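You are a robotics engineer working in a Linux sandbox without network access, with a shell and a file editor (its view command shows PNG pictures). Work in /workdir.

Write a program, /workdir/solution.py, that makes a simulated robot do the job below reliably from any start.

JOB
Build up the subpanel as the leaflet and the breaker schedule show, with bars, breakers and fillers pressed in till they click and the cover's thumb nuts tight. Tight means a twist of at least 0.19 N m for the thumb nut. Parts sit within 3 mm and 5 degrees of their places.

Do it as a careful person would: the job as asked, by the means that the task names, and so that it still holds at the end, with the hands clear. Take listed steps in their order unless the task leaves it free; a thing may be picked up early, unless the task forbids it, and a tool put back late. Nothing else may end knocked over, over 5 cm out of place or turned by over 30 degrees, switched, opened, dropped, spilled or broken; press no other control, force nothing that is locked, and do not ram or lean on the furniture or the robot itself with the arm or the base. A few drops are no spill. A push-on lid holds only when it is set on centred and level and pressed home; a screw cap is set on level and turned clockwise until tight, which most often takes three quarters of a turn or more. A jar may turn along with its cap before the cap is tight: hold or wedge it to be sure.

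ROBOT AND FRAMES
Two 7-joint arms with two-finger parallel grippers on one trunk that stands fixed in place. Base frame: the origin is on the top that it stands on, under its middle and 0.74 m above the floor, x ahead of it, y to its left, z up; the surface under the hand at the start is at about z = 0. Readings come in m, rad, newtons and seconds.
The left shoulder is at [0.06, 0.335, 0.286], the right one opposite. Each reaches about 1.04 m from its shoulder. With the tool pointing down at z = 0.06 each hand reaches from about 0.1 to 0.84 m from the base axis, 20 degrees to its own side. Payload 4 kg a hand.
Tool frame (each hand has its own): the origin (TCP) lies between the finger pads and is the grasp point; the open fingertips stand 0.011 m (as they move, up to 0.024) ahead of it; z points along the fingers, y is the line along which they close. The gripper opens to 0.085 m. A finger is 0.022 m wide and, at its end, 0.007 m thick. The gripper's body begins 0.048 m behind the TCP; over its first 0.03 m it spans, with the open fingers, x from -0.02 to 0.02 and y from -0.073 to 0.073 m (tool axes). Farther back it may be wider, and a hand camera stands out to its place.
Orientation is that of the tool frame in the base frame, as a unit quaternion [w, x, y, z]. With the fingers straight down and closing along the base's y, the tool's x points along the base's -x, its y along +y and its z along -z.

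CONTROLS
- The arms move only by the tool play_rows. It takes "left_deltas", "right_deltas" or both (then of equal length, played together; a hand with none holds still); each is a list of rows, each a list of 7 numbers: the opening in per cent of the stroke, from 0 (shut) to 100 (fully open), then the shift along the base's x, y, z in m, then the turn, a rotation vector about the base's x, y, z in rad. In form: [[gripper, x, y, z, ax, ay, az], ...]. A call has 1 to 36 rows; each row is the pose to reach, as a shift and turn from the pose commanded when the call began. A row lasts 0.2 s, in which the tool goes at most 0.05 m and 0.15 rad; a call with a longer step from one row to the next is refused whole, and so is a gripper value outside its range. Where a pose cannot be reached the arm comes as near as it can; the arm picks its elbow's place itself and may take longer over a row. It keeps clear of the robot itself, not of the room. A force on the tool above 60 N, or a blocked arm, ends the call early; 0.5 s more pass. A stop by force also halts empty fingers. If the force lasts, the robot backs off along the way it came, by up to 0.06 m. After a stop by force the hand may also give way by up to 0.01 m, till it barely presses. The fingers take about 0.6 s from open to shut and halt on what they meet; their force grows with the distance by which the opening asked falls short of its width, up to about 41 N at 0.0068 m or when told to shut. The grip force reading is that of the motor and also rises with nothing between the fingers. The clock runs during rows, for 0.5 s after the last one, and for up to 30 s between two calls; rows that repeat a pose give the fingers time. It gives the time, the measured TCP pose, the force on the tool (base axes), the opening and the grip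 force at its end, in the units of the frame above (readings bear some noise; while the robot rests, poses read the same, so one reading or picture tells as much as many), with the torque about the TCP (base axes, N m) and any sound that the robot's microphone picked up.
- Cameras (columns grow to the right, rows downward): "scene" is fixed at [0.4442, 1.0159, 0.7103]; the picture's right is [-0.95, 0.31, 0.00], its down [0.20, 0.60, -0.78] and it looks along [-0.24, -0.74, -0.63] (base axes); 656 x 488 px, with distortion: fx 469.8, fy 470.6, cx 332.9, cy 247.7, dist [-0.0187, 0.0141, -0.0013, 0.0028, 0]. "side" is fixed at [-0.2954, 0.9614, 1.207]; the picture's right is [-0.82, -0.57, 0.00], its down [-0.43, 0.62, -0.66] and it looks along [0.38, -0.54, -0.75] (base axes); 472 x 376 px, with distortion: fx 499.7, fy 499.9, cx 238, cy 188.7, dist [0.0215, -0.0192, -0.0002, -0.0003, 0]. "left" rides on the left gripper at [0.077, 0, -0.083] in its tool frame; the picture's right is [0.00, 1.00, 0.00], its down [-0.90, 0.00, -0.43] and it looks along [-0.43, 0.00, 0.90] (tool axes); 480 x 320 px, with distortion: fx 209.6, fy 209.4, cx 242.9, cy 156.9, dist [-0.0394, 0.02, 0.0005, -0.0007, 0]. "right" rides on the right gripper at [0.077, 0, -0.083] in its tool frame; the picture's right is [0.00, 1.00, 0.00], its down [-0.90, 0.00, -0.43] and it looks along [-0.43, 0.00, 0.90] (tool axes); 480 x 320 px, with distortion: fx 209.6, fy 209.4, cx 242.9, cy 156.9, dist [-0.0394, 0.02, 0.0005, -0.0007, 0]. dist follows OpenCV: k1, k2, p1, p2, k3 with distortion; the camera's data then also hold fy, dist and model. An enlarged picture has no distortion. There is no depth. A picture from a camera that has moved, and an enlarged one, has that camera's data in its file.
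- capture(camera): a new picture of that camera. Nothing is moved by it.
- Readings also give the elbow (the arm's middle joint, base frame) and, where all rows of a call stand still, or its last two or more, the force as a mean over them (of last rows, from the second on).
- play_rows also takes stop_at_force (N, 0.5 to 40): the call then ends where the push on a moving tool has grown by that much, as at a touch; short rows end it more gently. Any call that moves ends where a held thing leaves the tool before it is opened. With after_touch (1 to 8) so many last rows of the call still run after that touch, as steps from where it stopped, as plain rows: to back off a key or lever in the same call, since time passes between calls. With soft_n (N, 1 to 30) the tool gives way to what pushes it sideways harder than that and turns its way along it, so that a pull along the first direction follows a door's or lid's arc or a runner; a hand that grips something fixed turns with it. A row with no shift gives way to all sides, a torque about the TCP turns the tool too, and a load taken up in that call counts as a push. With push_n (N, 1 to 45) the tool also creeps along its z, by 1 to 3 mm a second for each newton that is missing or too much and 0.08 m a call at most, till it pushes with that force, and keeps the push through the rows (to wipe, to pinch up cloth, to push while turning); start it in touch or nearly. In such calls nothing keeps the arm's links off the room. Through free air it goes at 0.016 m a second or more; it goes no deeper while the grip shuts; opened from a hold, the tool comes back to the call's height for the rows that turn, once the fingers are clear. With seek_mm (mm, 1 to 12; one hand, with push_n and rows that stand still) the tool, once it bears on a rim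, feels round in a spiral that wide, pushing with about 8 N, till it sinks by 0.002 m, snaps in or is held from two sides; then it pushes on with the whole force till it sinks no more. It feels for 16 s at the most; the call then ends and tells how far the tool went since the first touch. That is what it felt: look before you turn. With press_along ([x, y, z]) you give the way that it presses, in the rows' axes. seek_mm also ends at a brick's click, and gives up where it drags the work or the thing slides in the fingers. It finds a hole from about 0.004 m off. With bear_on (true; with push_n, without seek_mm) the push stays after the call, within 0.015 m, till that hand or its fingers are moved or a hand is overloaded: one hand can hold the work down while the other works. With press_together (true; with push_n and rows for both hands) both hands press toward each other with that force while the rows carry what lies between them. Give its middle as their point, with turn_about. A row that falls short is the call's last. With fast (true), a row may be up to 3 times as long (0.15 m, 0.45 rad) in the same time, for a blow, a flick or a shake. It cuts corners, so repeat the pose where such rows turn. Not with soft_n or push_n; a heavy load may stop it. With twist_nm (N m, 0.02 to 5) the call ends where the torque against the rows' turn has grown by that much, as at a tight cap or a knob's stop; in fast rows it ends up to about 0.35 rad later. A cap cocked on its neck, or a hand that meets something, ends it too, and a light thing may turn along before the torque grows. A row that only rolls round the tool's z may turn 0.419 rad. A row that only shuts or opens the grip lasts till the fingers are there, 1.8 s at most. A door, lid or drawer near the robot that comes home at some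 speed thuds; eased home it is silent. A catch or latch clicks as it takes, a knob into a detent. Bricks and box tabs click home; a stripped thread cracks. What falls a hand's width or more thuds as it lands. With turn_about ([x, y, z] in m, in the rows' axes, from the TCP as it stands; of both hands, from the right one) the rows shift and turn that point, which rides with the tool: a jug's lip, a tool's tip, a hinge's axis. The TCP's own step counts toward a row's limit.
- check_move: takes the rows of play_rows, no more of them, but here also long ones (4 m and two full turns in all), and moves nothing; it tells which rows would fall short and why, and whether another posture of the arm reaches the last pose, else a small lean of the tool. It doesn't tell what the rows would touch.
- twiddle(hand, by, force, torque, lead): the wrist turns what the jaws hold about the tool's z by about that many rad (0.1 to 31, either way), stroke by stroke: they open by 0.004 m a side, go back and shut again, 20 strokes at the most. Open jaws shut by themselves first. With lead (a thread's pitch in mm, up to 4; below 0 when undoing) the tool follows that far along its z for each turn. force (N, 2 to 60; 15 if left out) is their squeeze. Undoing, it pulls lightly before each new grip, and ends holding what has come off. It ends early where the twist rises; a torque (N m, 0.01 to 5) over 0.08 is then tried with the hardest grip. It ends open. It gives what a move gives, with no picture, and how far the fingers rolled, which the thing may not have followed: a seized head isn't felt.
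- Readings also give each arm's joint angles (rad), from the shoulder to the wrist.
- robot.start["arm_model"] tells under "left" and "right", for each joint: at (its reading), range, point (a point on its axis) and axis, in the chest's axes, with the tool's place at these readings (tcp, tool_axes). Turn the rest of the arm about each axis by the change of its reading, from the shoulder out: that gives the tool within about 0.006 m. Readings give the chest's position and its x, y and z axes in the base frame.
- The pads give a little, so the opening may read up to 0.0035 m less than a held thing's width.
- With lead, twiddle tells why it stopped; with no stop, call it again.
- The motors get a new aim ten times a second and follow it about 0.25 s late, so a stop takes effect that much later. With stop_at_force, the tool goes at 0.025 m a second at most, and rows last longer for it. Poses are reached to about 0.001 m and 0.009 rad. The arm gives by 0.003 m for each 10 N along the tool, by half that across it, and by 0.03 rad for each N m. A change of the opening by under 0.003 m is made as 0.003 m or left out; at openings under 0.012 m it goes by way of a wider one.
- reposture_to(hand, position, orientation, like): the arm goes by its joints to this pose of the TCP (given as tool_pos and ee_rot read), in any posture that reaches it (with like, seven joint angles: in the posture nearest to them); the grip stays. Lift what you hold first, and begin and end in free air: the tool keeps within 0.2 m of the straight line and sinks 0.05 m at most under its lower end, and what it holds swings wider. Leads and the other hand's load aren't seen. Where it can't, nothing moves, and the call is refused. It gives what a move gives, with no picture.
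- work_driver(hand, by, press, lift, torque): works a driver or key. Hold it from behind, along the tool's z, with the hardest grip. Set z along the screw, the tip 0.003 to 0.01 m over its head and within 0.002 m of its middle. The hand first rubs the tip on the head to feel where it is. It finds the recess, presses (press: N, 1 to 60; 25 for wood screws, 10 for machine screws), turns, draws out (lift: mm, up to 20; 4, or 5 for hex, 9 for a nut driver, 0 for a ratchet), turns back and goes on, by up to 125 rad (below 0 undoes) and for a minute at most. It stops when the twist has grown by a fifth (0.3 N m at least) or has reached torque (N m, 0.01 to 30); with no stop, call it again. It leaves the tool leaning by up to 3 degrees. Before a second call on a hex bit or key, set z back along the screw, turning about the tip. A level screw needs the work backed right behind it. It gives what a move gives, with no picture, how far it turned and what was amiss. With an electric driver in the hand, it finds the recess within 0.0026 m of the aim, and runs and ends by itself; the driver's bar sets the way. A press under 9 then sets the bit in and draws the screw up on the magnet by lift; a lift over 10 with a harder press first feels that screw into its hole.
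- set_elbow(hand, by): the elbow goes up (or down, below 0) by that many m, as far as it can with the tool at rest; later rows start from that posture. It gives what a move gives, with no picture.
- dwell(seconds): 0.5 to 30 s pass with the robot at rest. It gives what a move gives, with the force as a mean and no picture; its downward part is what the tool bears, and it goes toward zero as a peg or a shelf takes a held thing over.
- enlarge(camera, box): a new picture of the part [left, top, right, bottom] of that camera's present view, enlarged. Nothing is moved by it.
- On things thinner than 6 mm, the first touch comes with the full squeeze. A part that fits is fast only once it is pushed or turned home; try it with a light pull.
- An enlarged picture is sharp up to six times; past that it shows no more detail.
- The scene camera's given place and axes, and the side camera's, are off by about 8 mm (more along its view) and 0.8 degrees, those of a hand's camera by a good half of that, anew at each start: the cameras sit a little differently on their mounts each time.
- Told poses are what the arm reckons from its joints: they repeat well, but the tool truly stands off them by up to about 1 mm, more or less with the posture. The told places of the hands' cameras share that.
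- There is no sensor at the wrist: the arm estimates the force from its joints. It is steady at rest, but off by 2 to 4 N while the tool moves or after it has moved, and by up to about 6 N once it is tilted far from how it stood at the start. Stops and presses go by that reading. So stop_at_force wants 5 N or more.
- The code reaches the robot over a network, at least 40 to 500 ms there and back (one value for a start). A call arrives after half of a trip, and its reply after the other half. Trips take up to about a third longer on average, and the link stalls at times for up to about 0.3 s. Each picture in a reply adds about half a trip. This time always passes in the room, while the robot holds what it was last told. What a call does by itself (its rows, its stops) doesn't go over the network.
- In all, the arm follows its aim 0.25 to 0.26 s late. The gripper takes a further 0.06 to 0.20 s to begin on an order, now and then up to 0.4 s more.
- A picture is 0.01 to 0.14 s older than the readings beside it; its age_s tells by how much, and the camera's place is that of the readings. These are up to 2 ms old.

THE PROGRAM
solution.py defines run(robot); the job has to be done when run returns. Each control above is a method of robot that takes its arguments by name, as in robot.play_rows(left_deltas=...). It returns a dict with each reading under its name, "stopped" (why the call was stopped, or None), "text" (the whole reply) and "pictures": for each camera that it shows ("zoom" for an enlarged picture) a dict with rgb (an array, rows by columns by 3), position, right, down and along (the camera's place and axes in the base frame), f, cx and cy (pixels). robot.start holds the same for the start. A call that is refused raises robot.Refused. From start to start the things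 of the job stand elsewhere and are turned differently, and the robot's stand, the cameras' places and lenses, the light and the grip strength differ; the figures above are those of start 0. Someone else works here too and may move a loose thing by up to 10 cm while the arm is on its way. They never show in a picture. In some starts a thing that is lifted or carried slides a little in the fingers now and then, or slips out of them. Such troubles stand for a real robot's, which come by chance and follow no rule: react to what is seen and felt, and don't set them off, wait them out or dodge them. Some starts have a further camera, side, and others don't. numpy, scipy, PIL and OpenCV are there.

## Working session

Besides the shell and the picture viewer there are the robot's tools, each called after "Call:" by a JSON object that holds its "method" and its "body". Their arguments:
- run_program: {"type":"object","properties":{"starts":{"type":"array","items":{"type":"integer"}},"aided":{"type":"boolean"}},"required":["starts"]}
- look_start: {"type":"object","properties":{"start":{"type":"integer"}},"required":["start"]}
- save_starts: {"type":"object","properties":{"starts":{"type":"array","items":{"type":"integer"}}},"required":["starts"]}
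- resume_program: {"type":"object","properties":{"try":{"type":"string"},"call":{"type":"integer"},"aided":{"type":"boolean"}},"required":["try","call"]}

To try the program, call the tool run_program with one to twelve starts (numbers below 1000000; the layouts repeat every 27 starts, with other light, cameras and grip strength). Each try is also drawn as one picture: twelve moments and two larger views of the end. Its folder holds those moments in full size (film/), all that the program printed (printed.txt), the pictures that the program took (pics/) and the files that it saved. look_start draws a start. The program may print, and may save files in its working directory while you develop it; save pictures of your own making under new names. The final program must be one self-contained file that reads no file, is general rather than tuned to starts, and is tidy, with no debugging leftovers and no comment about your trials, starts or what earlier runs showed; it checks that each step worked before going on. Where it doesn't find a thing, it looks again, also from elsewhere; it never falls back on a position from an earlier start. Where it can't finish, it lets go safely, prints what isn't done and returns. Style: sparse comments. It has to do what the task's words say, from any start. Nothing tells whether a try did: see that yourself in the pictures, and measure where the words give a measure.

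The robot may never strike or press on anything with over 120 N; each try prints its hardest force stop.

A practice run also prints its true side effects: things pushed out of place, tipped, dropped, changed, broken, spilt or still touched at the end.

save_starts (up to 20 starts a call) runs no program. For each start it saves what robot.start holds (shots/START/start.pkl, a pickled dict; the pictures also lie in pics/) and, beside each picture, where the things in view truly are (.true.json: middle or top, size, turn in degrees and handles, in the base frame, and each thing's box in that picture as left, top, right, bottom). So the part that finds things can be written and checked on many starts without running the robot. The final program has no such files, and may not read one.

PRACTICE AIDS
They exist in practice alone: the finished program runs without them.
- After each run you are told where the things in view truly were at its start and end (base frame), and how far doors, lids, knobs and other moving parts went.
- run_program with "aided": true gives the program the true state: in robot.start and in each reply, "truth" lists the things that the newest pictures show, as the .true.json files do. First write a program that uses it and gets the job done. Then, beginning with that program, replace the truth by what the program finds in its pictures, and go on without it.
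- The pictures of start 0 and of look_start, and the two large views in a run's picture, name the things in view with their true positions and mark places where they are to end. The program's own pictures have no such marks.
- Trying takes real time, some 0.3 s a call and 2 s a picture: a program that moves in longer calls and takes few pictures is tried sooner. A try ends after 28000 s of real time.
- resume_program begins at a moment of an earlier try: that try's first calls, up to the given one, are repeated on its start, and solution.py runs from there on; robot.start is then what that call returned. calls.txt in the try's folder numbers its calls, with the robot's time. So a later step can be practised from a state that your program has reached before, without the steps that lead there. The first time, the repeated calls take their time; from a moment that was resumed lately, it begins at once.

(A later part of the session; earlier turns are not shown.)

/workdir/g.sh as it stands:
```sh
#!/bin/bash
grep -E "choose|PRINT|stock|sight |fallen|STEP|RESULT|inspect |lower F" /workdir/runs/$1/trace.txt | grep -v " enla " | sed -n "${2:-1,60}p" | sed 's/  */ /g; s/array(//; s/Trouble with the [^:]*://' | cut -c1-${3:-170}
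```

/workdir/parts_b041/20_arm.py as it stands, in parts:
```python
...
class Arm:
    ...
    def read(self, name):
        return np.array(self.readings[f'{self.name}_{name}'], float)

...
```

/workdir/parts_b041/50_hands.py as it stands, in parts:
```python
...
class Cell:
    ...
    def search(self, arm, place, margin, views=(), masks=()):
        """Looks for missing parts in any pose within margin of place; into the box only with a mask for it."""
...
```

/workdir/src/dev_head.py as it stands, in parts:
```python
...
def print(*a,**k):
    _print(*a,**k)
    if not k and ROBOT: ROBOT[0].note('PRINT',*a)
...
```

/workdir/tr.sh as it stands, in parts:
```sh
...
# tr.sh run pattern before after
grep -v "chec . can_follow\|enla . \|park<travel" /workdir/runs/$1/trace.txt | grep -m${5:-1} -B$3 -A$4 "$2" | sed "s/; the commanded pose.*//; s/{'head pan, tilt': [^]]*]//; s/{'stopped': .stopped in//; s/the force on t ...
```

```bash
cd /workdir && ./g.sh 041_start259 30,75; grep -n "PRINT.*does not go" runs/041_start251/trace.txt; grep -v "chec . can_follow\|enla . \|park<travel" runs/041_start251/trace.txt | awk '$1>=604 && $1<=640 || /^    /' | sed "s/; the commanded pose.*//; s/{'head pan, tilt': [^]]*]//; s/  */ /g" | grep -A45 "^604" | cut -c1-150
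```

```text
 fallen cable entry 9s not found
 fallen cable entry 13s not found
 stock missing {} [('ca', 153, -352, 17, 1.28), ('th', 243, -1018, 8, 1.26)]
 choose ('cable entry', [ 0.15, -0.35, 0.02]), 'set down', 'right')
 sight cable entry [ 0.4 -1.3 -0.3 -0.1 0.1 -2.2] score 1.36 
 choose ('cable entry', [ 0.08, -0.7 , 0.02]), 'seat', 'right')
 sight cable entry [ 0.7 -3.9 -0.3 0. 0.1 -0.6] score 1.82 
 inspect True cable entry [ 0.9 -0.4 0.4 -0.1 -0.2 -0.2] support 0.84 | seat 
 STEP 2 neutral bar
 choose ('neutral bar', [ 0.11, -0.47, 0.01]), 'drag', 'right')
 sight neutral bar [-1.7 1.2 -0.3 -0. -0. 0.5] score 1.75 
 choose ('neutral bar', [ 0.12, -0.44, 0.01]), 'pass', 'right')
 sight neutral bar [-1.2 -2. -0.2 -0. 0.1 0.4] score 1.56 
 choose ('neutral bar', [ 0.2 , -0.17, 0.01]), 'seat', 'right')
 sight neutral bar [-1.2 1.4 -0.3 -0. -0. -1.2] score 1.54 
 STEP 3 ground bar
 choose ('ground bar', [ 0.12, -0.58, 0.01]), 'pass', 'right')
 sight ground bar [ 0.7 0.2 -0.5 -0.2 -0.4 0.1] score 0.77 
 choose ('ground bar', [ 0.2 , -0.17, 0.01]), 'seat', 'right')
 sight ground bar [-0.7 1.5 -0.4 -0. -0. -0.7] score 1.62 
 STEP 4 60 A breaker
 choose ('60 A breaker', [ 0.54, -0.92, 0.03]), 'set down', 'right')
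 sight 60 A breaker [-1.6 0.5 -0.7 0. 0. -0.8] score 1.76 
 choose ('60 A breaker', [ 0.12, -0.65, 0.04]), 'seat', 'right')
 sight 60 A breaker [ 2.8 -1.9 -1. -0. -0.2 -1.1] score 1.59 
 STEP 5 15 A breaker
 choose ('15 A breaker', [ 0.34, -0.79, 0.01]), 'set down', 'right')
 sight 15 A breaker [-1.3 -3.4 -0.5 0.1 0.1 -0.5] score 1.72 
 choose ('15 A breaker', [ 0.12, -0.65, 0.01]), 'set down', 'right')
 sight 15 A breaker [ 0.9 2. -1.9 0. -0.1 -0.2] score 1.65 
 choose ('15 A breaker', [ 0.34, -0.79, 0.04]), 'seat', 'right')
 sight 15 A breaker [-0.5 0. -1.3 -0.1 0.2 0.1] score 1.85 
 STEP 6 20 A breaker
 choose ('20 A breaker', [ 0.21, -0.77, 0.01]), 'set down', 'right')
 sight 20 A breaker [-0.5 1.5 -0.1 0.1 -0. -1.8] score 1.51 
 choose ('20 A breaker', [ 0.22, -0.85, 0.01]), 'set down', 'right')
 sight 20 A breaker [ 0.2 1.1 -1.1 -0.1 -0. -0.2] score 1.87 
 choose ('20 A breaker', [ 0.04, -0.91, 0.01]), 'set down', 'right')
 sight 20 A breaker [-0.5 2. -0. -0. 0.1 -1.5] score 1.34 
 choose ('20 A breaker', [ 0.17, -0.82, 0.04]), 'seat', 'right')
 sight 20 A breaker [ 2.9 -2. -0.4 0.2 -0.1 -0.7] score 1.44 
 STEP 7 10 A breaker
 choose ('10 A breaker', [ 0.02, -0.8 , 0.01]), 'set down', 'right')
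 sight 10 A breaker [ 0.4 -1.8 -0.7 -0. -0. 0. ] score 1.83 
 choose ('10 A breaker', [ 0.15, -0.77, 0.01]), 'set down', 'right')
 sight 10 A breaker [ 1.2 -0.9 -1.6 0. 0.1 -0.6] score 1.74 
671:    PRINT Trouble with the 30 A breaker: the 30 A breaker does not go into its seat
729:    PRINT Trouble with the 30 A breaker: the 30 A breaker does not go into its seat
604 1172s play l feel<seat<bring p[ 281.4 -278.5 85.5] F[-2. 1. 1.] w40.0 
 PRINT Trouble with the 30 A breaker: the 30 A breaker does not go into its seat
605 1175s play l travel<reach<set_down p[221.1 122. 168.5] F[-0. -0. -4.] w40.0 
 load moved [ 1.3 0.7 -1.3 0. 0.3 -0.1] True 
608 1177s play l set_down<put_down<free_hands p[221.5 119.4 139. ] F[-1. 1. -2.] w40.0 
609 1180s play l feel<set_down<put_down p[221.7 121. 71.8] F[-0. -0. -2.] w40.0 
610 1181s play l feel<set_down<put_down p[222. 120.1 70.3] F[-0. 1. 2.] w40.0 
611 1182s play l set_grip<let_go<set_down p[222.1 119.9 69.5] F[1. 0. 3.] w46.7 
612 1184s play l rise<set_down<put_down p[221.4 120. 168.7] F[ 0. -1. -0.] w46.4 
 choose ('30 A breaker', array([0.22, 0.12, 0.04]), 'seat', 'left')
613 1185s play l travel<reach<pick p[220.6 121.2 167.6] F[-1. -1. -1.] w49.2 
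 sight 30 A breaker [ 0.3 0.1 0.3 -0.1 0.1 0.4] score 1.35 
616 1187s play l pick<bring<install p[219.7 121.4 138.5] F[-2. -0. -0.] w49.2 
617 1190s play l feel<pick<bring p[220.8 120.6 68.8] F[0. 0. 3.] w49.2 
618 1192s play l set_grip<close<pick p[220.8 121.2 70.2] F[-1. 2. 6.] w40.0 
619 1194s play l rise<pick<bring p[220.3 120.3 168.4] F[ 0. -1. -3.] w40.0 
620 1197s play l travel<reach<lower p[ 281.4 -278.1 167.2] F[-1. -1. -4.] w40.0 
 load moved [ 0.7 -0.1 0.1 0. 0. 0.1] True 
 box moved [ 0.1 -0.2 -0.1 -0. 0. 0. ] support 0.80
624 1200s play l lower<seat<bring p[ 282.6 -280.1 169.5] F[-1. 1. -4.] w40.0 
625 1204s play l feel<lower<seat p[ 281.4 -279.2 91.3] F[-1. -1. -3.] w40.0 
626 1205s play l feel<lower<seat p[ 280.9 -279. 86. ] F[-1. -1. 2.] w40.0 
627 1208s play l press<press_home<lower p[ 281.4 -278.8 84.8] F[-5. 13. 33.] w40.0 
628 1210s play l press<press_home<lower p[ 281.9 -278.3 84.2] F[-7. 19. 43.] w40.0 
 lower False gap 0.4
629 1212s play l feel<seat<bring p[ 281.7 -278.3 85.1] F[-1. 0. 2.] w40.0 
630 1213s play l travel<reach<lower p[ 281. -278.9 167.1] F[ 0. -0. -4.] w40.0 
 load moved [ 0.9 0.2 -0.9 -0. 0.1 0.1] True 
 box moved [-0. 0.1 0.1 -0. 0. 0. ] support 0.81
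634 1216s play l lower<seat<bring p[ 281.7 -279.1 168.3] F[-1. -0. -4.] w40.0 
635 1220s play l feel<lower<seat p[ 281.7 -277.9 89.6] F[ 0. 1. -3.] w40.0 
636 1221s play l feel<lower<seat p[ 281.6 -278.1 85. ] F[-0. -0. 2.] w40.0 
637 1224s play l press<press_home<lower p[ 281.7 -278.1 84. ] F[-6. 16. 33.] w40.0 
638 1226s play l press<press_home<lower p[ 281.8 -278.2 83.9] F[-8. 22. 44.] w40.0 
 lower False gap 0.9
639 1228s play l feel<seat<bring p[ 281.6 -278.3 84.3] F[-2. 2. 1.] w40.0 
640 1229s play l travel<reach<lower p[ 281. -277. 164.8] F[-0. -0. -4.] w40.0 
 load moved [ 0.2 0.1 0.2 0. -0.2 0. ] True 
 box moved [-0. 0. -0.1 0. 0. -0. ] support 0.79
 lower True gap -0.4
 STATE 10 at call 649
 STEP 10 15 A breaker
 choose ('15 A breaker', array([ 0.49, -0.64, 0.01]), 'set down', 'right')
 sight 15 A breaker [ 0.2 -0.1 -0.6 0. -0. -0.2] score 1.76 
 load moved [-2.3 0.5 -0.1 -0.1 0.5 0.4] True 
 choose ('15 A breaker', array([ 0.51, -0.6 , 0.04]), 'seat', 'right')
```

```bash
cd /workdir && sed -n 1,135p runs/041_start259/trace.txt | grep -v " enla \| play \| chec " | cut -c1-200; grep -n -A60 "STEP 1 " runs/041_start259/trace.txt | cut -c1-150 | head -40; cat parts/16_find.py
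```

```text
14 28s repo l reposture<untwist<travel p[459.4 599.1 330.8] F[-2.  0. -2.] w85.1 
26 56s repo r reposture<untwist<travel p[ 226.7 -133.7  302. ] F[-1. -1. -1.] w85.1 
39 81s repo r reposture<untwist<travel p[ 414.4 -920.   317.2] F[ 1. -1. -2.] w85.1 
76 166s repo r reposture<untwist<travel p[  65.3 -580.2  317.3] F[-0. -2.  1.] w85.1 
95 206s repo r reposture<untwist<travel p[ 169.1 -664.5  239.4] F[ 0.  0. -0.] w85.1 
102 225s repo r reposture<untwist<travel p[ 298.8 -577.   259.3] F[-1. -1.  0.] w85.1 
124 281s repo l reposture<untwist<travel p[ 323.9 -413.7  301.8] F[-1.  1.  0.] w85.1 
    STATE 0 at call 128
    STEP 0 cable entry
131 334s repo l reposture<untwist<travel p[117.2 655.1 300.2] F[-1.  1. -1.] w85.1 
162:    STEP 1 cable entry
163-153 382s play r travel<view_from<look p[ 333.3 -580.7  306.7] F[ 1.  1. -1.] w19.1 
164-154 384s play r set_grip<view_from<look p[ 333.5 -580.8  305.8] F[ 1.  0. -1.] w85.1 
165-155 0s enla r view_from<look<remember 
166-    choose there is no way to take the cable entry
167-    PRINT Trouble with the cable entry: there is no way to take the cable entry
168-156 394s play r travel<park<travel p[ 116.8 -654.5  300.2] F[1. 0. 0.] w85.1 
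169-157 395s play r untwist<travel<park p[ 117.7 -654.5  300. ] F[1. 1. 0.] w85.1 
170-158 398s repo r reposture<untwist<travel p[ 117.8 -654.9  299.8] F[ 0. -1.  0.] w85.1 
171-159 399s play r untwist<travel<park p[ 117.8 -654.9  299.7] F[ 0. -1.  0.] w85.1 
172-160 406s play l travel<view_from<look p[500.2 155.7 329.7] F[-2.  1.  0.] w85.1 
173-161 0s enla l view_from<look<look_around 
174-162 413s play l travel<view_from<look p[499.6 153.4 330.8] F[-2. -1. -0.] w85.1 
175-163 0s enla l view_from<look<look_around 
176-    stock missing {'cable entry': 1, 'thumb nut': 1} []
177-164 421s play l travel<view_from<look p[459.4 176.8 326.4] F[-0. -2. -0.] w85.1 
178-165 0s enla l view_from<look<look_around 
179-166 427s play l travel<view_from<look p[478.5 114.5 327.3] F[-2. -0.  0.] w85.1 
180-167 428s play l untwist<travel<view_from p[478.5 114.6 327.7] F[-2. -0.  0.] w85.1 
181-168 432s repo l reposture<untwist<travel p[478.2 114.1 326.9] F[-2. -0. -2.] w85.1 
182-169 433s play l untwist<travel<view_from p[478.7 115.  327.6] F[-2.  1. -2.] w85.1 
183-170 0s enla l view_from<look<look_around 
184-    stock missing {'cable entry': 1, 'thumb nut': 1} []
185-171 443s play l travel<park<travel p[116.5 654.9 300.4] F[-0. -2. -0.] w85.1 
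186-172 445s play r travel<view_from<search_on p[ 333.4 -579.7  305.4] F[-1. -1.  1.] w85.1 
187-173 0s enla r view_from<search_on<<lambda> 
188-174 448s play r travel<park<travel p[ 116.1 -655.2  300.5] F[-0. -2.  1.] w85.1 
189-175 454s play l travel<view_from<search_on p[ 370.5 -271.   282.2] F[-3.  2.  1.] w85.1 
190-176 0s enla l view_from<search_on<<lambda> 
191-177 457s play l travel<search<search_on p[ 288.3 -177.4  208.4] F[-3.  0.  1.] w85.1 
192-178 0s enla l close_up<search<search_on 
193-179 462s play l travel<search<search_on p[ 242.1 -154.5  194.3] F[-1.  0. -1.] w85.1 
194-180 0s enla l close_up<search<search_on 
195-181 465s play l travel<search<search_on p[ 387.2 -109.8  183.4] F[-1. -2. -0.] w85.1 
196-182 0s enla l close_up<search<search_on 
197-183 470s play l travel<search<search_on p[ 314.3 -230.7  201.4] F[-1. -0. -1.] w85.1 
198-184 0s enla l close_up<search<search_on 
199-185 473s play l travel<search<search_on p[330.5 -66.5 241.3] F[-1.  0. -0.] w85.1 
200-186 0s enla l close_up<search<search_on 
201-    fallen cable entry 13s not found
# ---------------------------------------------------------------- finding things

CELL = 0.002
CERTAIN, SURE, FAIR, LIKELY = 1.55, 1.35, 1.17, 0.9
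# Brightness of the body, warmth and greenness of the toggle.
BREAKERS = {'single': {'10 A breaker': (0.5, 0.5, 0.2), '15 A breaker': (0.1, -1, -0.1),
                       '20 A breaker': (-0.8, -0.38, -0.05)},
            'double': {'30 A breaker': (0.1, -0.38, -0.05), '60 A breaker': (-0.8, 0.5, -0.4)}}
KINDS = {'cable entry': 'entry', 'neutral bar': 'bar', 'ground bar': 'bar', 'cover': 'cover', 'filler': 'filler',
         'thumb nut': 'nut', **{name: kind for kind in BREAKERS for name in BREAKERS[kind]}}


class Grid:
    """Square cells on the table; rows run along x and columns along y."""

    def __init__(self, low, high):
        self.low = np.array(low[:2], float)
        self.shape = tuple(int(n) for n in np.round((np.array(high[:2]) - self.low) / CELL) + 1)

    def cells(self, points):
        return tuple(np.minimum(np.maximum((points[..., k] - self.low[k]) / CELL + 0.5, 0), size - 1).astype(int)
                     for k, size in enumerate(self.shape))

    def point(self, row, column):
        return np.r_[self.low + CELL * np.array([row, column]), 0]

    def paint(self, solids, value=1, image=None):
        image = np.zeros(self.shape, np.uint8) if image is None else image
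        for solid in solids:
            outline = cv2.convexHull(np.round(16 * (solid[:, 1::-1] - self.low[::-1]) / CELL).astype(np.int32))
            cv2.fillConvexPoly(image, outline, float(value), shift=4)
        return image


TABLE = Grid((-0.14, -1.2), (0.8, 0.8))
Rest = namedtuple('Rest', 'kind up height')
USUAL_RESTS = [Rest('cover', Z, 0.003), Rest('double', X, 0.05), Rest('double', Z, 0.045),
               Rest('single', X, 0.0248), Rest('single', Z, 0.045), Rest('bar', X, 0.011), Rest('bar', Z, 0.016),
               Rest('entry', Z, 0.0337), Rest('filler', Z, 0.0087), Rest('nut', Z, 0.015)]
ODD_RESTS = [Rest('entry', Y, 0.0132), Rest('entry', X, 0.038), Rest('double', Y, 0.076), Rest('single', Y, 0.076),
             Rest('nut', X, 0.02), Rest('filler', unit(X - 0.583 * Z), 0.015),
             Rest('filler', unit(Y - 0.625 * Z), 0.03)]


def resting(kind, up, place=(0, 0), yaw=0.0):
    """The pose of a part on the table with its own direction up pointing upward and its middle over place."""
    shape, side = SHAPES[kind], Y if abs(up[1]) < 0.9 else Z
    R = turn(yaw * Z) @ frame(unit(side - up * (up @ side)), up).T
    return pose(R, np.r_[np.asarray(place)[:2] - (R @ shape.centre)[:2], -(shape.corners @ R[2]).min()])


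def stencil(solids, height, rim):
    """Offsets in cells of points on the solids that reach height, and of points in a rim around them all."""
    half = int(np.abs(np.vstack(solids)[:, :2]).max() / CELL) + rim + 2
    grid = Grid((-half * CELL,) * 2, (half * CELL,) * 2)
    whole, top = (grid.paint(s for s in solids if s[:, 2].max() > level) for level in (-1, height - 2 * MM))
    zones = cv2.erode(top, disc(1)), cv2.dilate(whole, disc(rim)) - whole
    return [np.random.default_rng(0).permutation(np.argwhere(zone))[:200] - half for zone in zones]


def best_matches(inside, outside, stencils, where, least):
    """(score, row, column, stencil number) wherever a stencil covers inside well with its rim off outside."""
    everywhere, width = np.flatnonzero(where & (np.indices(where.shape).sum(0) % 2 == 0)), where.shape[1]
    hits = []
    for k, zones in enumerate(stencils):
        cells, (inner, rim) = everywhere, (zone @ (width, 1) for zone in zones)
        for count, doubt in ((8, 0.25), (32, 0.12), (200, 0)):
            scores = (inside.take(inner[:count, None] + cells, mode='clip').mean(0)
                      - outside.take(rim[:count, None] + cells, mode='clip').mean(0))
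            cells, scores = cells[scores > least - doubt], scores[scores > least - doubt]
        hits.append(np.c_[scores, cells // width, cells % width, np.full(len(cells), k)])
    hits = np.vstack(hits)
    matches = []
    while len(hits) and len(matches) < 200:
        best = hits[hits[:, 0].argmax()]
        matches.append((best[0], *best[1:].astype(int)))
        apart = np.abs(hits - best)
        hits = hits[(apart[:, 1:3].max(1) > 7) | (np.minimum(apart[:, 3], len(stencils) - apart[:, 3]) > 3)]
    return matches


def box_in(view, T, spread, reach):
    """The box as fitted in a view whose camera may also be off along its line of sight."""
    found = search_fit(BOX, T, view, spread, reach)
    for depth in (-0.012, 0.012) * (found.support < 0.7):
        found = likeliest(found, search_fit(BOX, shifted(T, depth * view.camera[:3, 2]), view, spread, reach))
    return found


def find_box(views):
    """The pose of the box but for a half turn, or None. It is known by its twelve copper strips."""
    copper = reduce(np.maximum, (view.on_plane(ramp(view.tones()[..., 1] - view.arm.wood[1], 0.1, 0.3), 0.015, 0)
                                 for view in views))
    strips = [block((x - 5, x + 5), (y - 16, y + 16), [0]) * MM for x, y in STRIPS]
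    yaws = np.arange(-180, 0, 5) * DEG
    stencils = [stencil([strip @ turn(yaw * Z).T for strip in strips], 0, 14) for yaw in yaws]
    for _, row, column, k in best_matches(copper, copper, stencils, cv2.blur(copper, (70, 70)) > 0.08, 0.25)[:4]:
        place = TABLE.point(row, column)
        nearest = sorted(views, key=lambda view: np.linalg.norm(view.project(place) - view.size / 2))[:3]
        for off, view in itertools.product(np.array([0, 3, -3, 6, -6, 9, -9]) * DEG, nearest):
            found = box_in(view, pose(turn((yaws[k] + off) * Z), place), (0.02, 0.02, 0.01, 0.02, 0.02, 0.1), 0.02)
            if found.support > 0.6:
                return pose(turn(turn_of(found.pose[:3, :3]) * Z), found.pose[:3, 3] * (1, 1, 0))


def footprints(things):
    return TABLE.paint(apply(T, shape.corners) for shape, T in things)


def candidates(views, rest, area, known):
    """(score, kind, pose) wherever the outline of a part in this rest matches the foreground."""
    kind, up, height = rest
    shape = SHAPES[kind]
    full = 360 if up[2] < 1 else 1 if kind == 'nut' else 180
    yaws = np.arange(0, full, 4 if kind == 'cover' else 10) * DEG
    stencils = [stencil([apply(resting(kind, up, yaw=yaw), solid) for solid in shape.solids], height, 4)
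                for yaw in yaws]
    top = np.nan_to_num(reduce(np.fmin, (view.on_plane(view.foreground, height, np.nan) for view in views)))
    top = ramp(top, 0.1, 0.6)
    solid = unknown = 1 - cv2.dilate(known, disc(3)).astype(np.float32)
    for view, z in itertools.product(views, np.linspace(0, height, int(height / 0.012) + 2)):
        solid = np.minimum(solid, view.on_plane(view.foreground, z, 1))
    around = cv2.blur(solid, (2 * int(1.3 * shape.radius / CELL) + 5,) * 2)
    where = (cv2.dilate(top, disc(1)) > 0.7) & (around < 0.75) & area & (known == 0)
    return [(score, kind, resting(kind, up, TABLE.point(row, column), yaws[k]))
            for score, row, column, k in best_matches(top, 0.7 * solid + 0.3 * top * unknown, stencils, where, 0.5)]


def neighbours(shape, T, things):
    return [(other, place) for other, place in things
            if np.linalg.norm(place[:3, 3] - T[:3, 3]) < other.radius + shape.radius + 0.03]


def on_table(kind, T):
    """How far a resting part may be off along and about the axes; a flat nut's turn means nothing."""
    return 0.02, 0.02, 0.0004, 0.003, 0.003, 0.003 if kind == 'nut' and abs(T[2, 2]) > 0.9 else 0.5


def by_label(kind, T, views, blockers):
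    """T, or for the cover the half turn from it if that is where its yellow label shows."""
    if kind != 'cover':
        return T
    return max(T, T @ HALF_TURN, key=lambda T: np.nan_to_num(tone(views, SHAPES[kind], T, LABEL, blockers)[2] - 0.1))


def confirm(kind, T, views, others, name=None):
    """The part as fitted from T; a real one in plain sight scores over SURE."""
    shape = SHAPES[kind]
    near = [view for view in views if view.shows(apply(T, shape.corners)).mean() > 0.5]
    blockers = neighbours(shape, T, others)
    T, support, *_ = fit(shape, by_label(kind, T, near, blockers), near, on_table(kind, T), 0.005, blockers=blockers)
    score = outline_match(shape, T, near, blockers) + support
    if name is None and score > LIKELY:
        name = name_of(kind, T, near, blockers)
    return Part(kind, name, T, score if name else 0)


def name_of(kind, T, views, blockers):
    """What the part is by its colours, or None where they rule it out."""
    shape = SHAPES[kind]
    if kind in BREAKERS:
        wide = PITCH / 2 * (kind == 'double')
        body = tone(views, shape, T, ((-12.4 - wide, 12.4 + wide), (-38, 38), (6, 45)), blockers)
        toggle = tone(views, shape, T, ((-4.5 - wide, 4.5 + wide), (-3.9, 3.9), (60, 70.7)), blockers)
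        colours = np.r_[body[0], toggle[1:]]
        return min(BREAKERS[kind], key=lambda name: np.nansum(((colours - BREAKERS[kind][name]) * (0.6, 1, 2)) ** 2))
    if kind == 'bar':
        brightness, _, greenness = tone(views, shape, T, ((-7, 7), (-50, 50), (1.5, 16)), blockers)
        return 'ground bar' if greenness > 0.12 else 'neutral bar' if brightness > -0.5 else None
    if kind == 'nut':
        _, warmth, greenness = tone(views, shape, T, ((-12, 12), (-12, 12), (5, 15)), blockers)
        return 'thumb nut' if warmth > 0.15 and greenness > 0.07 else None
    return {'entry': 'cable entry', 'filler': 'filler', 'cover': 'cover'}[kind]


class Part:
    def __init__(self, kind, name, T, score, fallen=False):
        self.kind, self.name, self.pose, self.score, self.shape = kind, name, T, score, SHAPES[kind]
        self.fallen = fallen

    @property
    def centre(self):
        return apply(self.pose, self.shape.centre)


def find_parts(views, rests, area, taken, wanted, credible, rounds=10):
    """The parts that the views show in the area, clear of the taken (shape, pose) pairs.

    wanted counts them by name; credible tells whether to believe in one that is not sure.
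    """
    wanted, taken, known, found, doubtful = Counter(wanted), list(taken), footprints(taken), [], []

    def is_open(kind, T):
        corners, centre = SHAPES[kind].corners, SHAPES[kind].centre
        return (any(count > 0 and KINDS[name] == kind for name, count in wanted.items())
                and known[TABLE.cells(apply(T, corners - 4 * MM * np.sign(corners - centre)))].mean() < 0.2
                and not known[TABLE.cells(apply(T, centre))])

    def fitted(place=(0, 0), within=np.inf):
        for k in np.flatnonzero(np.linalg.norm(places - place[:2], axis=1) < within):
            if untried[k] and is_open(*options[k][1:]):
                untried[k] = False
                yield confirm(*options[k][1:], views, taken)

    def is_wanted(part):
        return wanted[part.name] > 0 and is_open(part.kind, part.pose)

    def accept(part):
        if part.score < CERTAIN:
            rivals = filter(is_wanted, itertools.islice(fitted(part.centre, 0.03), 8))
            part = max([part, *rivals], key=lambda rival: rival.score)
        wanted[part.name] -= 1
        found.append(part)
        taken.append((part.shape, part.pose))
        TABLE.paint([apply(part.pose, part.shape.corners)], 1, known)

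    kinds = {KINDS[name] for name in +wanted}
    options = sorted((entry for rest in rests if rest.kind in kinds for entry in candidates(views, rest, area, known)),
                     key=lambda entry: -entry[0])
    places = np.reshape([apply(T, SHAPES[kind].centre)[:2] for _, kind, T in options], (-1, 2))
    untried, queue = np.ones(len(options), bool), fitted()
    for least in [FAIR] * (rounds - 1) + [LIKELY]:
        for part in filter(is_wanted, itertools.islice(queue, 40)):
            if part.score > CERTAIN:
                accept(part)
            elif part.score > SURE or credible(part):
                doubtful.append(part)
        for part in filter(is_wanted, sorted(doubtful, key=lambda part: -part.score)):
            if part.score > least:
                accept(part)
    return found
```

```bash
cd /workdir && cat > solution.py <<'E'
def show(r):
    print([l for l in r['text'].split('\n') if l.startswith(('left_tool_pos','left_ee','left_wrist','left_ft','heard','stopped','time')) or 'soft' in l or 'gave' in l]); 
def run(robot):
    show(robot.start)
    r=robot.play_rows(left_deltas=[[0,0,0,0,0,0,0]]*9, push_n=35, press_along=[0,0,-1], soft_n=4); show(r); print(r['text'])
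    r=robot.play_rows(left_deltas=[[0,0,0,0,0,0,0]]*9, push_n=45, press_along=[0,0,-1], soft_n=4); show(r)
    r=robot.play_rows(left_deltas=[[54,0,0,0,0,0,0]]*2); show(r)
E
```

```text
(no output)
```

Call:
{"method": "resume_program", "body": {"try": "041_start251", "call": 536}}

```text
start 251: the program ran to its end; ended at 1069 s after 3 calls; force stops 0; side effects: none; picture: runs/042_start251/film.png
truly, at the start (base frame, m): cable entry middle [0.18, -0.208, 0.017], turned 63.0 degrees; cable entry middle [0.243, -0.016, 0.017], turned 115.0 degrees; subpanel cover middle [0.399, 0.056, 0.016], turned 94.0 degrees; double breaker middle [0.276, -0.722, 0.025], turned 168.0 degrees; single breaker middle [0.501, -0.294, 0.012], turned -163.0 degrees; single breaker middle [0.308, -0.461, 0.012], turned 118.0 degrees; single breaker middle [0.132, -0.583, 0.012], turned 76.0 degrees; single breaker middle [0.299, -0.591, 0.012], turned 23.0 degrees; double breaker middle [0.096, -0.467, 0.025], turned -164.0 degrees; single breaker middle [0.494, -0.635, 0.012], turned 176.0 degrees; single breaker middle [0.454, -0.498, 0.012], turned 59.0 degrees; neutral bar middle [0.075, -0.091, 0.007], turned 91.0 degrees; ground bar middle [0.217, -0.568, 0.007], turned 2.0 degrees; filler plate middle [0.421, -0.75, 0.012], turned 28.0 degrees; thumb nut middle [0.122, -0.278, 0.008], turned -100.0 degrees; filler plate middle [0.408, -0.657, 0.012], turned 168.0 degrees
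truly, at the end (base frame, m): cable entry middle [0.424, -0.23, 0.044], turned -90.0 degrees; cable entry middle [0.424, -0.33, 0.044], turned -90.0 degrees; subpanel cover middle [0.341, 0.052, 0.016], turned 92.0 degrees; double breaker middle [0.359, -0.229, 0.051], turned -90.0 degrees; single breaker middle [0.359, -0.267, 0.051], turned -90.0 degrees; single breaker middle [0.359, -0.293, 0.051], turned -90.0 degrees; single breaker middle [0.359, -0.318, 0.051], turned -90.0 degrees; single breaker middle [0.299, -0.591, 0.012], turned 23.0 degrees; double breaker middle [0.281, -0.28, 0.051], turned 90.0 degrees; single breaker middle [0.494, -0.635, 0.012], turned 176.0 degrees; single breaker middle [0.281, -0.242, 0.051], turned 90.0 degrees; neutral bar middle [0.32, -0.182, 0.015], turned 90.0 degrees; ground bar middle [0.32, -0.378, 0.015], turned -90.0 degrees; filler plate middle [0.421, -0.75, 0.012], turned 28.0 degrees; thumb nut middle [0.122, -0.278, 0.008], turned -100.0 degrees; filler plate middle [0.408, -0.657, 0.012], turned 168.0 degrees
['time_s: 1062.1', 'left_tool_pos: [0.2821, -0.2799, 0.0881]', 'left_ee_rot: [-0.002, -0.706, 0.708, -0.003]', 'left_wrist_force: [-2.4, 2.7, 3.4]', 'left_ft_torque: [-0.03, -0.06, 0.03]']
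['time_s: 1064.5', 'left_tool_pos: [0.2814, -0.2758, 0.083]', 'left_ee_rot: [-0.007, -0.707, 0.707, -0.009]', 'left_wrist_force: [-2.5, 5.1, 31.2]', 'left_ft_torque: [0.15, 0.09, 0.01]', 'heard: snap']
time_s: 1064.5
left_tool_pos: [0.2814, -0.2758, 0.083]
left_ee_rot: [-0.007, -0.707, 0.707, -0.009]
left_wrist_force: [-2.5, 5.1, 31.2]
left_mean force: [-3.66, 8.15, 24.68]
left_ft_torque: [0.15, 0.09, 0.01]
left_grip_width: 0.04
left_gripper_force: 40.5
left_joint angles: [1.152, 0.993, -0.157, 0.997, 0.14, 1.14, 0.278]
left_elbow: [0.2081, 0.011, 0.516]
right_tool_pos: [0.1172, -0.6556, 0.3005]
right_ee_rot: [-0.001, 1.0, 0.001, 0.002]
right_wrist_force: [1.3, 0.7, 1.3]
right_mean force: [1.28, 0.69, 1.26]
right_ft_torque: [-0.06, 0.22, -0.03]
right_grip_width: 0.0824
right_gripper_force: 0.1
right_joint angles: [-1.267, 0.072, 0.148, 1.808, -0.014, 1.264, 1.419]
right_elbow: [0.0641, -0.362, 0.7049]
left joints allow a turn about the tool's z of: [3.142, -3.84]
chest position: [-0.0001, 0.0002, 0.2858]
chest axes: [[1.0, 0.0, 0.0003], [0.0, 1.0, -0.0003], [-0.0003, 0.0003, 1.0]]
heard: snap
['time_s: 1066.8', 'left_tool_pos: [0.2814, -0.2757, 0.0829]', 'left_ee_rot: [-0.009, -0.707, 0.707, -0.012]', 'left_wrist_force: [-2.2, 4.1, 43.2]', 'left_ft_torque: [0.33, 0.22, -0.02]']
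['time_s: 1069.3', 'left_tool_pos: [0.2814, -0.2757, 0.0829]', 'left_ee_rot: [-0.009, -0.707, 0.707, -0.012]', 'left_wrist_force: [-0.8, -0.4, -0.3]', 'left_ft_torque: [0.02, 0.01, -0.01]']
```

```bash
cd /workdir && cat > solution.py <<'E'
def show(r):
    print([l for l in r['text'].split('\n') if l.startswith(('left_tool_pos','left_ee','left_wrist','left_ft','heard','stopped','time')) or 'soft' in l or 'gave' in l]); 
def run(robot):
    show(robot.start)
    robot.enlarge(camera='left',box=[140,100,340,300])
    r=robot.play_rows(left_deltas=[[0,0,0,0,0,0,0]]*9, push_n=35, press_along=[0,0,-1]); show(r)
    robot.enlarge(camera='left',box=[140,100,340,300])
    r=robot.dwell(seconds=0.5); show(r)
    r=robot.play_rows(left_deltas=[[0,0,0,0,0,0,0]]*9, push_n=45, press_along=[0,0,-1], soft_n=6); show(r)
    robot.enlarge(camera='left',box=[140,100,340,300])
    r=robot.play_rows(left_deltas=[[54,0,0,0,0,0,0]]*2); show(r)
    robot.enlarge(camera='left',box=[140,100,340,300])
E
```

```text
(no output)
```

Call:
{"method": "resume_program", "body": {"try": "041_start251", "call": 536}}

```text
start 251: the program ran to its end; ended at 1071 s after 8 calls; force stops 0; side effects: none; picture: runs/043_start251/film.png
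truly, at the start (base frame, m): cable entry middle [0.18, -0.208, 0.017], turned 63.0 degrees; cable entry middle [0.243, -0.016, 0.017], turned 115.0 degrees; subpanel cover middle [0.399, 0.056, 0.016], turned 94.0 degrees; double breaker middle [0.276, -0.722, 0.025], turned 168.0 degrees; single breaker middle [0.501, -0.294, 0.012], turned -163.0 degrees; single breaker middle [0.308, -0.461, 0.012], turned 118.0 degrees; single breaker middle [0.132, -0.583, 0.012], turned 76.0 degrees; single breaker middle [0.299, -0.591, 0.012], turned 23.0 degrees; double breaker middle [0.096, -0.467, 0.025], turned -164.0 degrees; single breaker middle [0.494, -0.635, 0.012], turned 176.0 degrees; single breaker middle [0.454, -0.498, 0.012], turned 59.0 degrees; neutral bar middle [0.075, -0.091, 0.007], turned 91.0 degrees; ground bar middle [0.217, -0.568, 0.007], turned 2.0 degrees; filler plate middle [0.421, -0.75, 0.012], turned 28.0 degrees; thumb nut middle [0.122, -0.278, 0.008], turned -100.0 degrees; filler plate middle [0.408, -0.657, 0.012], turned 168.0 degrees
truly, at the end (base frame, m): cable entry middle [0.424, -0.23, 0.044], turned -90.0 degrees; cable entry middle [0.424, -0.33, 0.044], turned -90.0 degrees; subpanel cover middle [0.341, 0.052, 0.016], turned 92.0 degrees; double breaker middle [0.359, -0.229, 0.051], turned -90.0 degrees; single breaker middle [0.359, -0.267, 0.051], turned -90.0 degrees; single breaker middle [0.359, -0.293, 0.051], turned -90.0 degrees; single breaker middle [0.359, -0.318, 0.051], turned -90.0 degrees; single breaker middle [0.299, -0.591, 0.012], turned 23.0 degrees; double breaker middle [0.281, -0.28, 0.051], turned 90.0 degrees; single breaker middle [0.494, -0.635, 0.012], turned 176.0 degrees; single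 breaker middle [0.281, -0.242, 0.051], turned 90.0 degrees; neutral bar middle [0.32, -0.182, 0.015], turned 90.0 degrees; ground bar middle [0.32, -0.378, 0.015], turned -90.0 degrees; filler plate middle [0.421, -0.75, 0.012], turned 28.0 degrees; thumb nut middle [0.122, -0.278, 0.008], turned -100.0 degrees; filler plate middle [0.408, -0.657, 0.012], turned 168.0 degrees
['time_s: 1062.1', 'left_tool_pos: [0.2821, -0.2799, 0.0881]', 'left_ee_rot: [-0.002, -0.706, 0.708, -0.003]', 'left_wrist_force: [-2.4, 2.7, 3.4]', 'left_ft_torque: [-0.03, -0.06, 0.03]']
['time_s: 1064.6', 'left_tool_pos: [0.2815, -0.2775, 0.0833]', 'left_ee_rot: [-0.002, -0.706, 0.708, -0.004]', 'left_wrist_force: [-6.2, 16.2, 26.6]', 'left_ft_torque: [0.2, 0.1, 0.12]', 'heard: snap']
['time_s: 1065.8', 'left_tool_pos: [0.2814, -0.2773, 0.0832]', 'left_ee_rot: [-0.002, -0.706, 0.708, -0.004]', 'left_wrist_force: [-6.2, 16.8, 27.1]', 'left_ft_torque: [0.19, 0.21, 0.09]']
['time_s: 1068.2', 'left_tool_pos: [0.2813, -0.2762, 0.0828]', 'left_ee_rot: [0.008, 0.707, -0.707, 0.01]', 'left_wrist_force: [-2.7, 5.9, 42.4]', 'left_ft_torque: [0.41, 0.18, 0.04]']
['time_s: 1070.3', 'left_tool_pos: [0.2813, -0.2761, 0.0827]', 'left_ee_rot: [0.008, 0.707, -0.707, 0.01]', 'left_wrist_force: [-0.5, -0.1, -0.8]', 'left_ft_torque: [0.06, 0.06, 0.07]']
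```

```bash
cd /workdir && cat > solution.py <<'E'
def show(r,t=''):
    print(t,[l for l in r['text'].split('\n') if l.startswith(('left_tool_pos','left_ee','left_wrist','heard','stopped'))]); return 'snap' in str(r.get('heard'))
def run(robot):
    show(robot.start); Z=[[0,0,0,0,0,0,0]]
    for off in (-0.003,-0.002,-0.0012,-0.0006):
        import numpy as np
        r=robot.play_rows(left_deltas=[[0,0,0,0.008,0,0,0]]*3)
        d=np.array([0.2818,-0.2799+off,0.092])-r['left_tool_pos']
        r=robot.play_rows(left_deltas=[[0,*d,0,0,0]]*3); show(r,'over')
        r=robot.play_rows(left_deltas=[[0,0,0,-0.002*k,0,0,0] for k in range(1,5)],stop_at_force=10); show(r,'down')
        r=robot.play_rows(left_deltas=Z*9, push_n=35, press_along=[0,0,-1])
        if show(r,'plain'): break
        r=robot.play_rows(left_deltas=Z*9, push_n=45, press_along=[0,0,-1], soft_n=5)
        if show(r,'soft'): break
    r=robot.play_rows(left_deltas=[[54,0,0,0,0,0,0]]*2); show(r)
E
```

```text
(no output)
```

Call:
{"method": "resume_program", "body": {"try": "041_start251", "call": 536}}

```text
start 251: the program ran to its end; ended at 1100 s after 21 calls; force stops 0; side effects: none; picture: runs/044_start251/film.png
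truly, at the start (base frame, m): cable entry middle [0.18, -0.208, 0.017], turned 63.0 degrees; cable entry middle [0.243, -0.016, 0.017], turned 115.0 degrees; subpanel cover middle [0.399, 0.056, 0.016], turned 94.0 degrees; double breaker middle [0.276, -0.722, 0.025], turned 168.0 degrees; single breaker middle [0.501, -0.294, 0.012], turned -163.0 degrees; single breaker middle [0.308, -0.461, 0.012], turned 118.0 degrees; single breaker middle [0.132, -0.583, 0.012], turned 76.0 degrees; single breaker middle [0.299, -0.591, 0.012], turned 23.0 degrees; double breaker middle [0.096, -0.467, 0.025], turned -164.0 degrees; single breaker middle [0.494, -0.635, 0.012], turned 176.0 degrees; single breaker middle [0.454, -0.498, 0.012], turned 59.0 degrees; neutral bar middle [0.075, -0.091, 0.007], turned 91.0 degrees; ground bar middle [0.217, -0.568, 0.007], turned 2.0 degrees; filler plate middle [0.421, -0.75, 0.012], turned 28.0 degrees; thumb nut middle [0.122, -0.278, 0.008], turned -100.0 degrees; filler plate middle [0.408, -0.657, 0.012], turned 168.0 degrees
truly, at the end (base frame, m): cable entry middle [0.424, -0.23, 0.044], turned -90.0 degrees; cable entry middle [0.424, -0.33, 0.044], turned -90.0 degrees; subpanel cover middle [0.341, 0.052, 0.016], turned 92.0 degrees; double breaker middle [0.359, -0.229, 0.051], turned -90.0 degrees; single breaker middle [0.359, -0.267, 0.051], turned -90.0 degrees; single breaker middle [0.359, -0.293, 0.051], turned -90.0 degrees; single breaker middle [0.359, -0.318, 0.051], turned -90.0 degrees; single breaker middle [0.299, -0.591, 0.012], turned 23.0 degrees; double breaker middle [0.282, -0.29, 0.056], turned 90.0 degrees; single breaker middle [0.494, -0.635, 0.012], turned 176.0 degrees; single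 breaker middle [0.281, -0.242, 0.051], turned 90.0 degrees; neutral bar middle [0.32, -0.182, 0.015], turned 90.0 degrees; ground bar middle [0.32, -0.378, 0.015], turned -90.0 degrees; filler plate middle [0.421, -0.75, 0.012], turned 28.0 degrees; thumb nut middle [0.122, -0.278, 0.008], turned -100.0 degrees; filler plate middle [0.408, -0.657, 0.012], turned 168.0 degrees
0.2827, -0.2864, 0.0891]', 'left_ee_rot: [-0.008, -0.706, 0.708, -0.009]', 'left_wrist_force: [-2.8, 9.8, 32.8]']
soft ['left_tool_pos: [0.2828, -0.2842, 0.0876]', 'left_ee_rot: [-0.011, -0.706, 0.708, -0.014]', 'left_wrist_force: [-1.1, 4.1, 43.8]']
over ['left_tool_pos: [0.2827, -0.2836, 0.0875]', 'left_ee_rot: [-0.014, -0.707, 0.707, -0.017]', 'left_wrist_force: [3.3, -6.0, 23.6]']
down ['left_tool_pos: [0.2828, -0.2834, 0.0875]', 'left_ee_rot: [0.012, 0.707, -0.707, 0.015]', 'left_wrist_force: [-1.1, -0.4, 1.1]', "stopped in row 4 (left hand): the force on the tool changed by as much as was asked; the commanded pose now lies on the row's line, as far along as the tool got"]
plain ['left_tool_pos: [0.2829, -0.2841, 0.0874]', 'left_ee_rot: [0.012, 0.707, -0.707, 0.014]', 'left_wrist_force: [-5.5, 12.2, 32.2]']
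soft ['left_tool_pos: [0.2829, -0.2831, 0.0874]', 'left_ee_rot: [0.019, 0.708, -0.706, 0.022]', 'left_wrist_force: [-2.3, 5.4, 42.7]']
over ['left_tool_pos: [0.2826, -0.2817, 0.0877]', 'left_ee_rot: [0.024, 0.707, -0.706, 0.028]', 'left_wrist_force: [0.4, -4.0, 25.0]']
down ['left_tool_pos: [0.282, -0.2817, 0.0875]', 'left_ee_rot: [0.023, 0.707, -0.706, 0.025]', 'left_wrist_force: [-1.5, 0.3, 0.2]', "stopped in row 4 (left hand): the force on the tool changed by as much as was asked; the commanded pose now lies on the row's line, as far along as the tool got"]
plain ['left_tool_pos: [0.2824, -0.2829, 0.0875]', 'left_ee_rot: [0.02, 0.708, -0.706, 0.021]', 'left_wrist_force: [-6.2, 11.6, 32.9]']
soft ['left_tool_pos: [0.2826, -0.28, 0.0875]', 'left_ee_rot: [0.039, 0.707, -0.705, 0.041]', 'left_wrist_force: [-3.3, 5.3, 42.6]']
over ['left_tool_pos: [0.2825, -0.2796, 0.0876]', 'left_ee_rot: [0.041, 0.706, -0.705, 0.044]', 'left_wrist_force: [-0.4, -0.6, 25.1]']
down ['left_tool_pos: [0.2825, -0.2797, 0.0877]', 'left_ee_rot: [-0.039, -0.706, 0.706, -0.041]', 'left_wrist_force: [-0.3, 0.2, -0.4]', "stopped in row 4 (left hand): the force on the tool changed by as much as was asked; the commanded pose now lies on the row's line, as far along as the tool got"]
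plain ['left_tool_pos: [0.2825, -0.2804, 0.0878]', 'left_ee_rot: [0.038, 0.707, -0.705, 0.039]', 'left_wrist_force: [-4.9, 11.6, 33.5]']
soft ['left_tool_pos: [0.2822, -0.2785, 0.0879]', 'left_ee_rot: [0.049, 0.706, -0.705, 0.052]', 'left_wrist_force: [-2.1, 5.9, 43.3]']
 ['left_tool_pos: [0.2821, -0.2781, 0.0879]', 'left_ee_rot: [0.048, 0.706, -0.705, 0.05]', 'left_wrist_force: [-0.6, -0.5, -2.1]']
```

```bash
cd /workdir && grep -A14 "^640 " runs/041_start251/trace.txt | cut -c1-170; python3 - <<'E'
import pickle,glob,numpy as np,re
# all breaker presses: forces and outcome
import collections
rows=[]
for d in sorted(glob.glob('/workdir/runs/0[34]*')):
    try: T=open(d+'/trace.txt').read().split('\n')
    except: continue
    name=None
    for i,l in enumerate(T):
        if 'STEP' in l: name=' '.join(l.split()[1:])
        if 'press<press_home<lower' in l and 'press_home' not in T[i-1] and name:
            second='press_home' in T[i+1]
            F=np.array(re.search(r'F\[([^\]]*)\]',l).group(1).split(),float); p=np.array(re.search(r'p\[([^\]]*)\]',l).group(1).split(),float)
            rows.append((d.split('/')[-1],name,l.split()[3],p,F,'snap' in l,second and 'snap' in T[i+1]))
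print(len(rows),sum(r[5] for r in rows))
for r in rows:
    if not r[5] and r[0]>'034': print(*r)
side=np.array([np.hypot(*r[4][:2]) for r in rows]); ok=np.array([r[5] for r in rows]); dbl=np.array([('30 A' in r[1] or '60 A' in r[1]) for r in rows])
for a,b in ((0,5),(5,10),(10,14),(14,18),(18,40)):
    m=(side>=a)&(side<b); print(a,b,m.sum(),(~ok&m).sum(),'double',(m&dbl).sum(),(m&dbl&~ok).sum())
E
```

```text
640 1229s play l travel<reach<lower p[ 281.  -277.   164.8] F[-0. -0. -4.] w40.0 
641 0s chec l can_follow<reach<lower 
642 0s enla l close_up<look_at_load<lower 
    load moved [ 0.2  0.1  0.2  0.  -0.2  0. ] True 
643 0s enla l look_at_box<lower<seat 
    box moved [-0.   0.  -0.1  0.   0.  -0. ] support 0.79
644 1232s play l lower<seat<bring p[ 281.9 -279.1  168.3] F[-0. -1. -4.] w40.0 
645 1236s play l feel<lower<seat p[ 281.4 -277.5   90.3] F[-0. -0. -2.] w40.0 
646 1237s play l feel<lower<seat p[ 281.8 -277.6   85.1] F[-2. -1. -0.] w40.0 
647 1240s play l press<press_home<lower p[ 281.2 -275.6   82.8] F[-7. 16. 32.] w40.0 {'heard': 'snap'}
    lower True gap -0.4
648 1242s play l set_grip<let_go<seat p[ 281.3 -275.4   82.8] F[ 0. -1. -1.] w46.4 
649 1243s play l rise<seat<bring p[ 282.2 -276.8  159.5] F[-1. -1. -1.] w46.4 
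    STATE 10 at call 649
    STEP 10 15 A breaker
559 539
037_start167 3 ground bar r [ 348.1 -478.1   46.9] [-4.  1. 34.] False True
037_start180 3 ground bar r [ 350.8 -628.3   45. ] [-4.  5. 34.] False True
038_start199 2 neutral bar r [ 250.2 -431.7   45.1] [ 1. -1. 32.] False True
038_start201 3 ground bar r [ 349.9 -477.9   45. ] [-5. -0. 34.] False True
038_start202 2 neutral bar r [294.7 219.   44.6] [ -4. -12.  35.] False True
038_start212 2 neutral bar l [344.8 117.5  43.9] [-3.  4. 35.] False True
040_start222 3 ground bar r [ 349.7 -578.9   45.7] [-3.  8. 34.] False True
040_start238 3 ground bar r [ 348.9 -478.2   45.2] [-1.  0. 34.] False True
040_start240 2 neutral bar r [344.3 219.3  44.5] [ -3. -13.  34.] False True
041_start248 3 ground bar r [ 349.8 -477.7   46.4] [-5.  2. 35.] False True
041_start250 2 neutral bar l [345.2 218.4  44.1] [-4.  1. 36.] False True
041_start251 9 30 A breaker l [ 281.7 -280.    84.6] [-6. 15. 33.] False False
041_start251 9 30 A breaker l [ 281.6 -279.6   84.4] [-5. 17. 33.] False False
041_start251 9 30 A breaker l [ 281.5 -279.4   84.3] [-5. 14. 33.] False False
041_start251 9 30 A breaker l [ 281.8 -279.    85.1] [-7. 18. 32.] False False
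041_start251 9 30 A breaker l [ 281.7 -278.8   84.9] [-6. 18. 32.] False False
041_start251 9 30 A breaker l [ 281.6 -278.4   84.5] [-6. 15. 33.] False False
041_start251 9 30 A breaker l [ 281.4 -278.8   84.8] [-5. 13. 33.] False False
041_start251 9 30 A breaker l [ 281.7 -278.1   84. ] [-6. 16. 33.] False False
041_start258 2 neutral bar r [ 345.2 -182.    43.8] [-8. -2. 34.] False True
0 5 132 4 double 30 0
5 10 340 6 double 51 0
10 14 60 3 double 7 1
14 18 21 5 double 9 5
18 40 6 2 double 3 2
```

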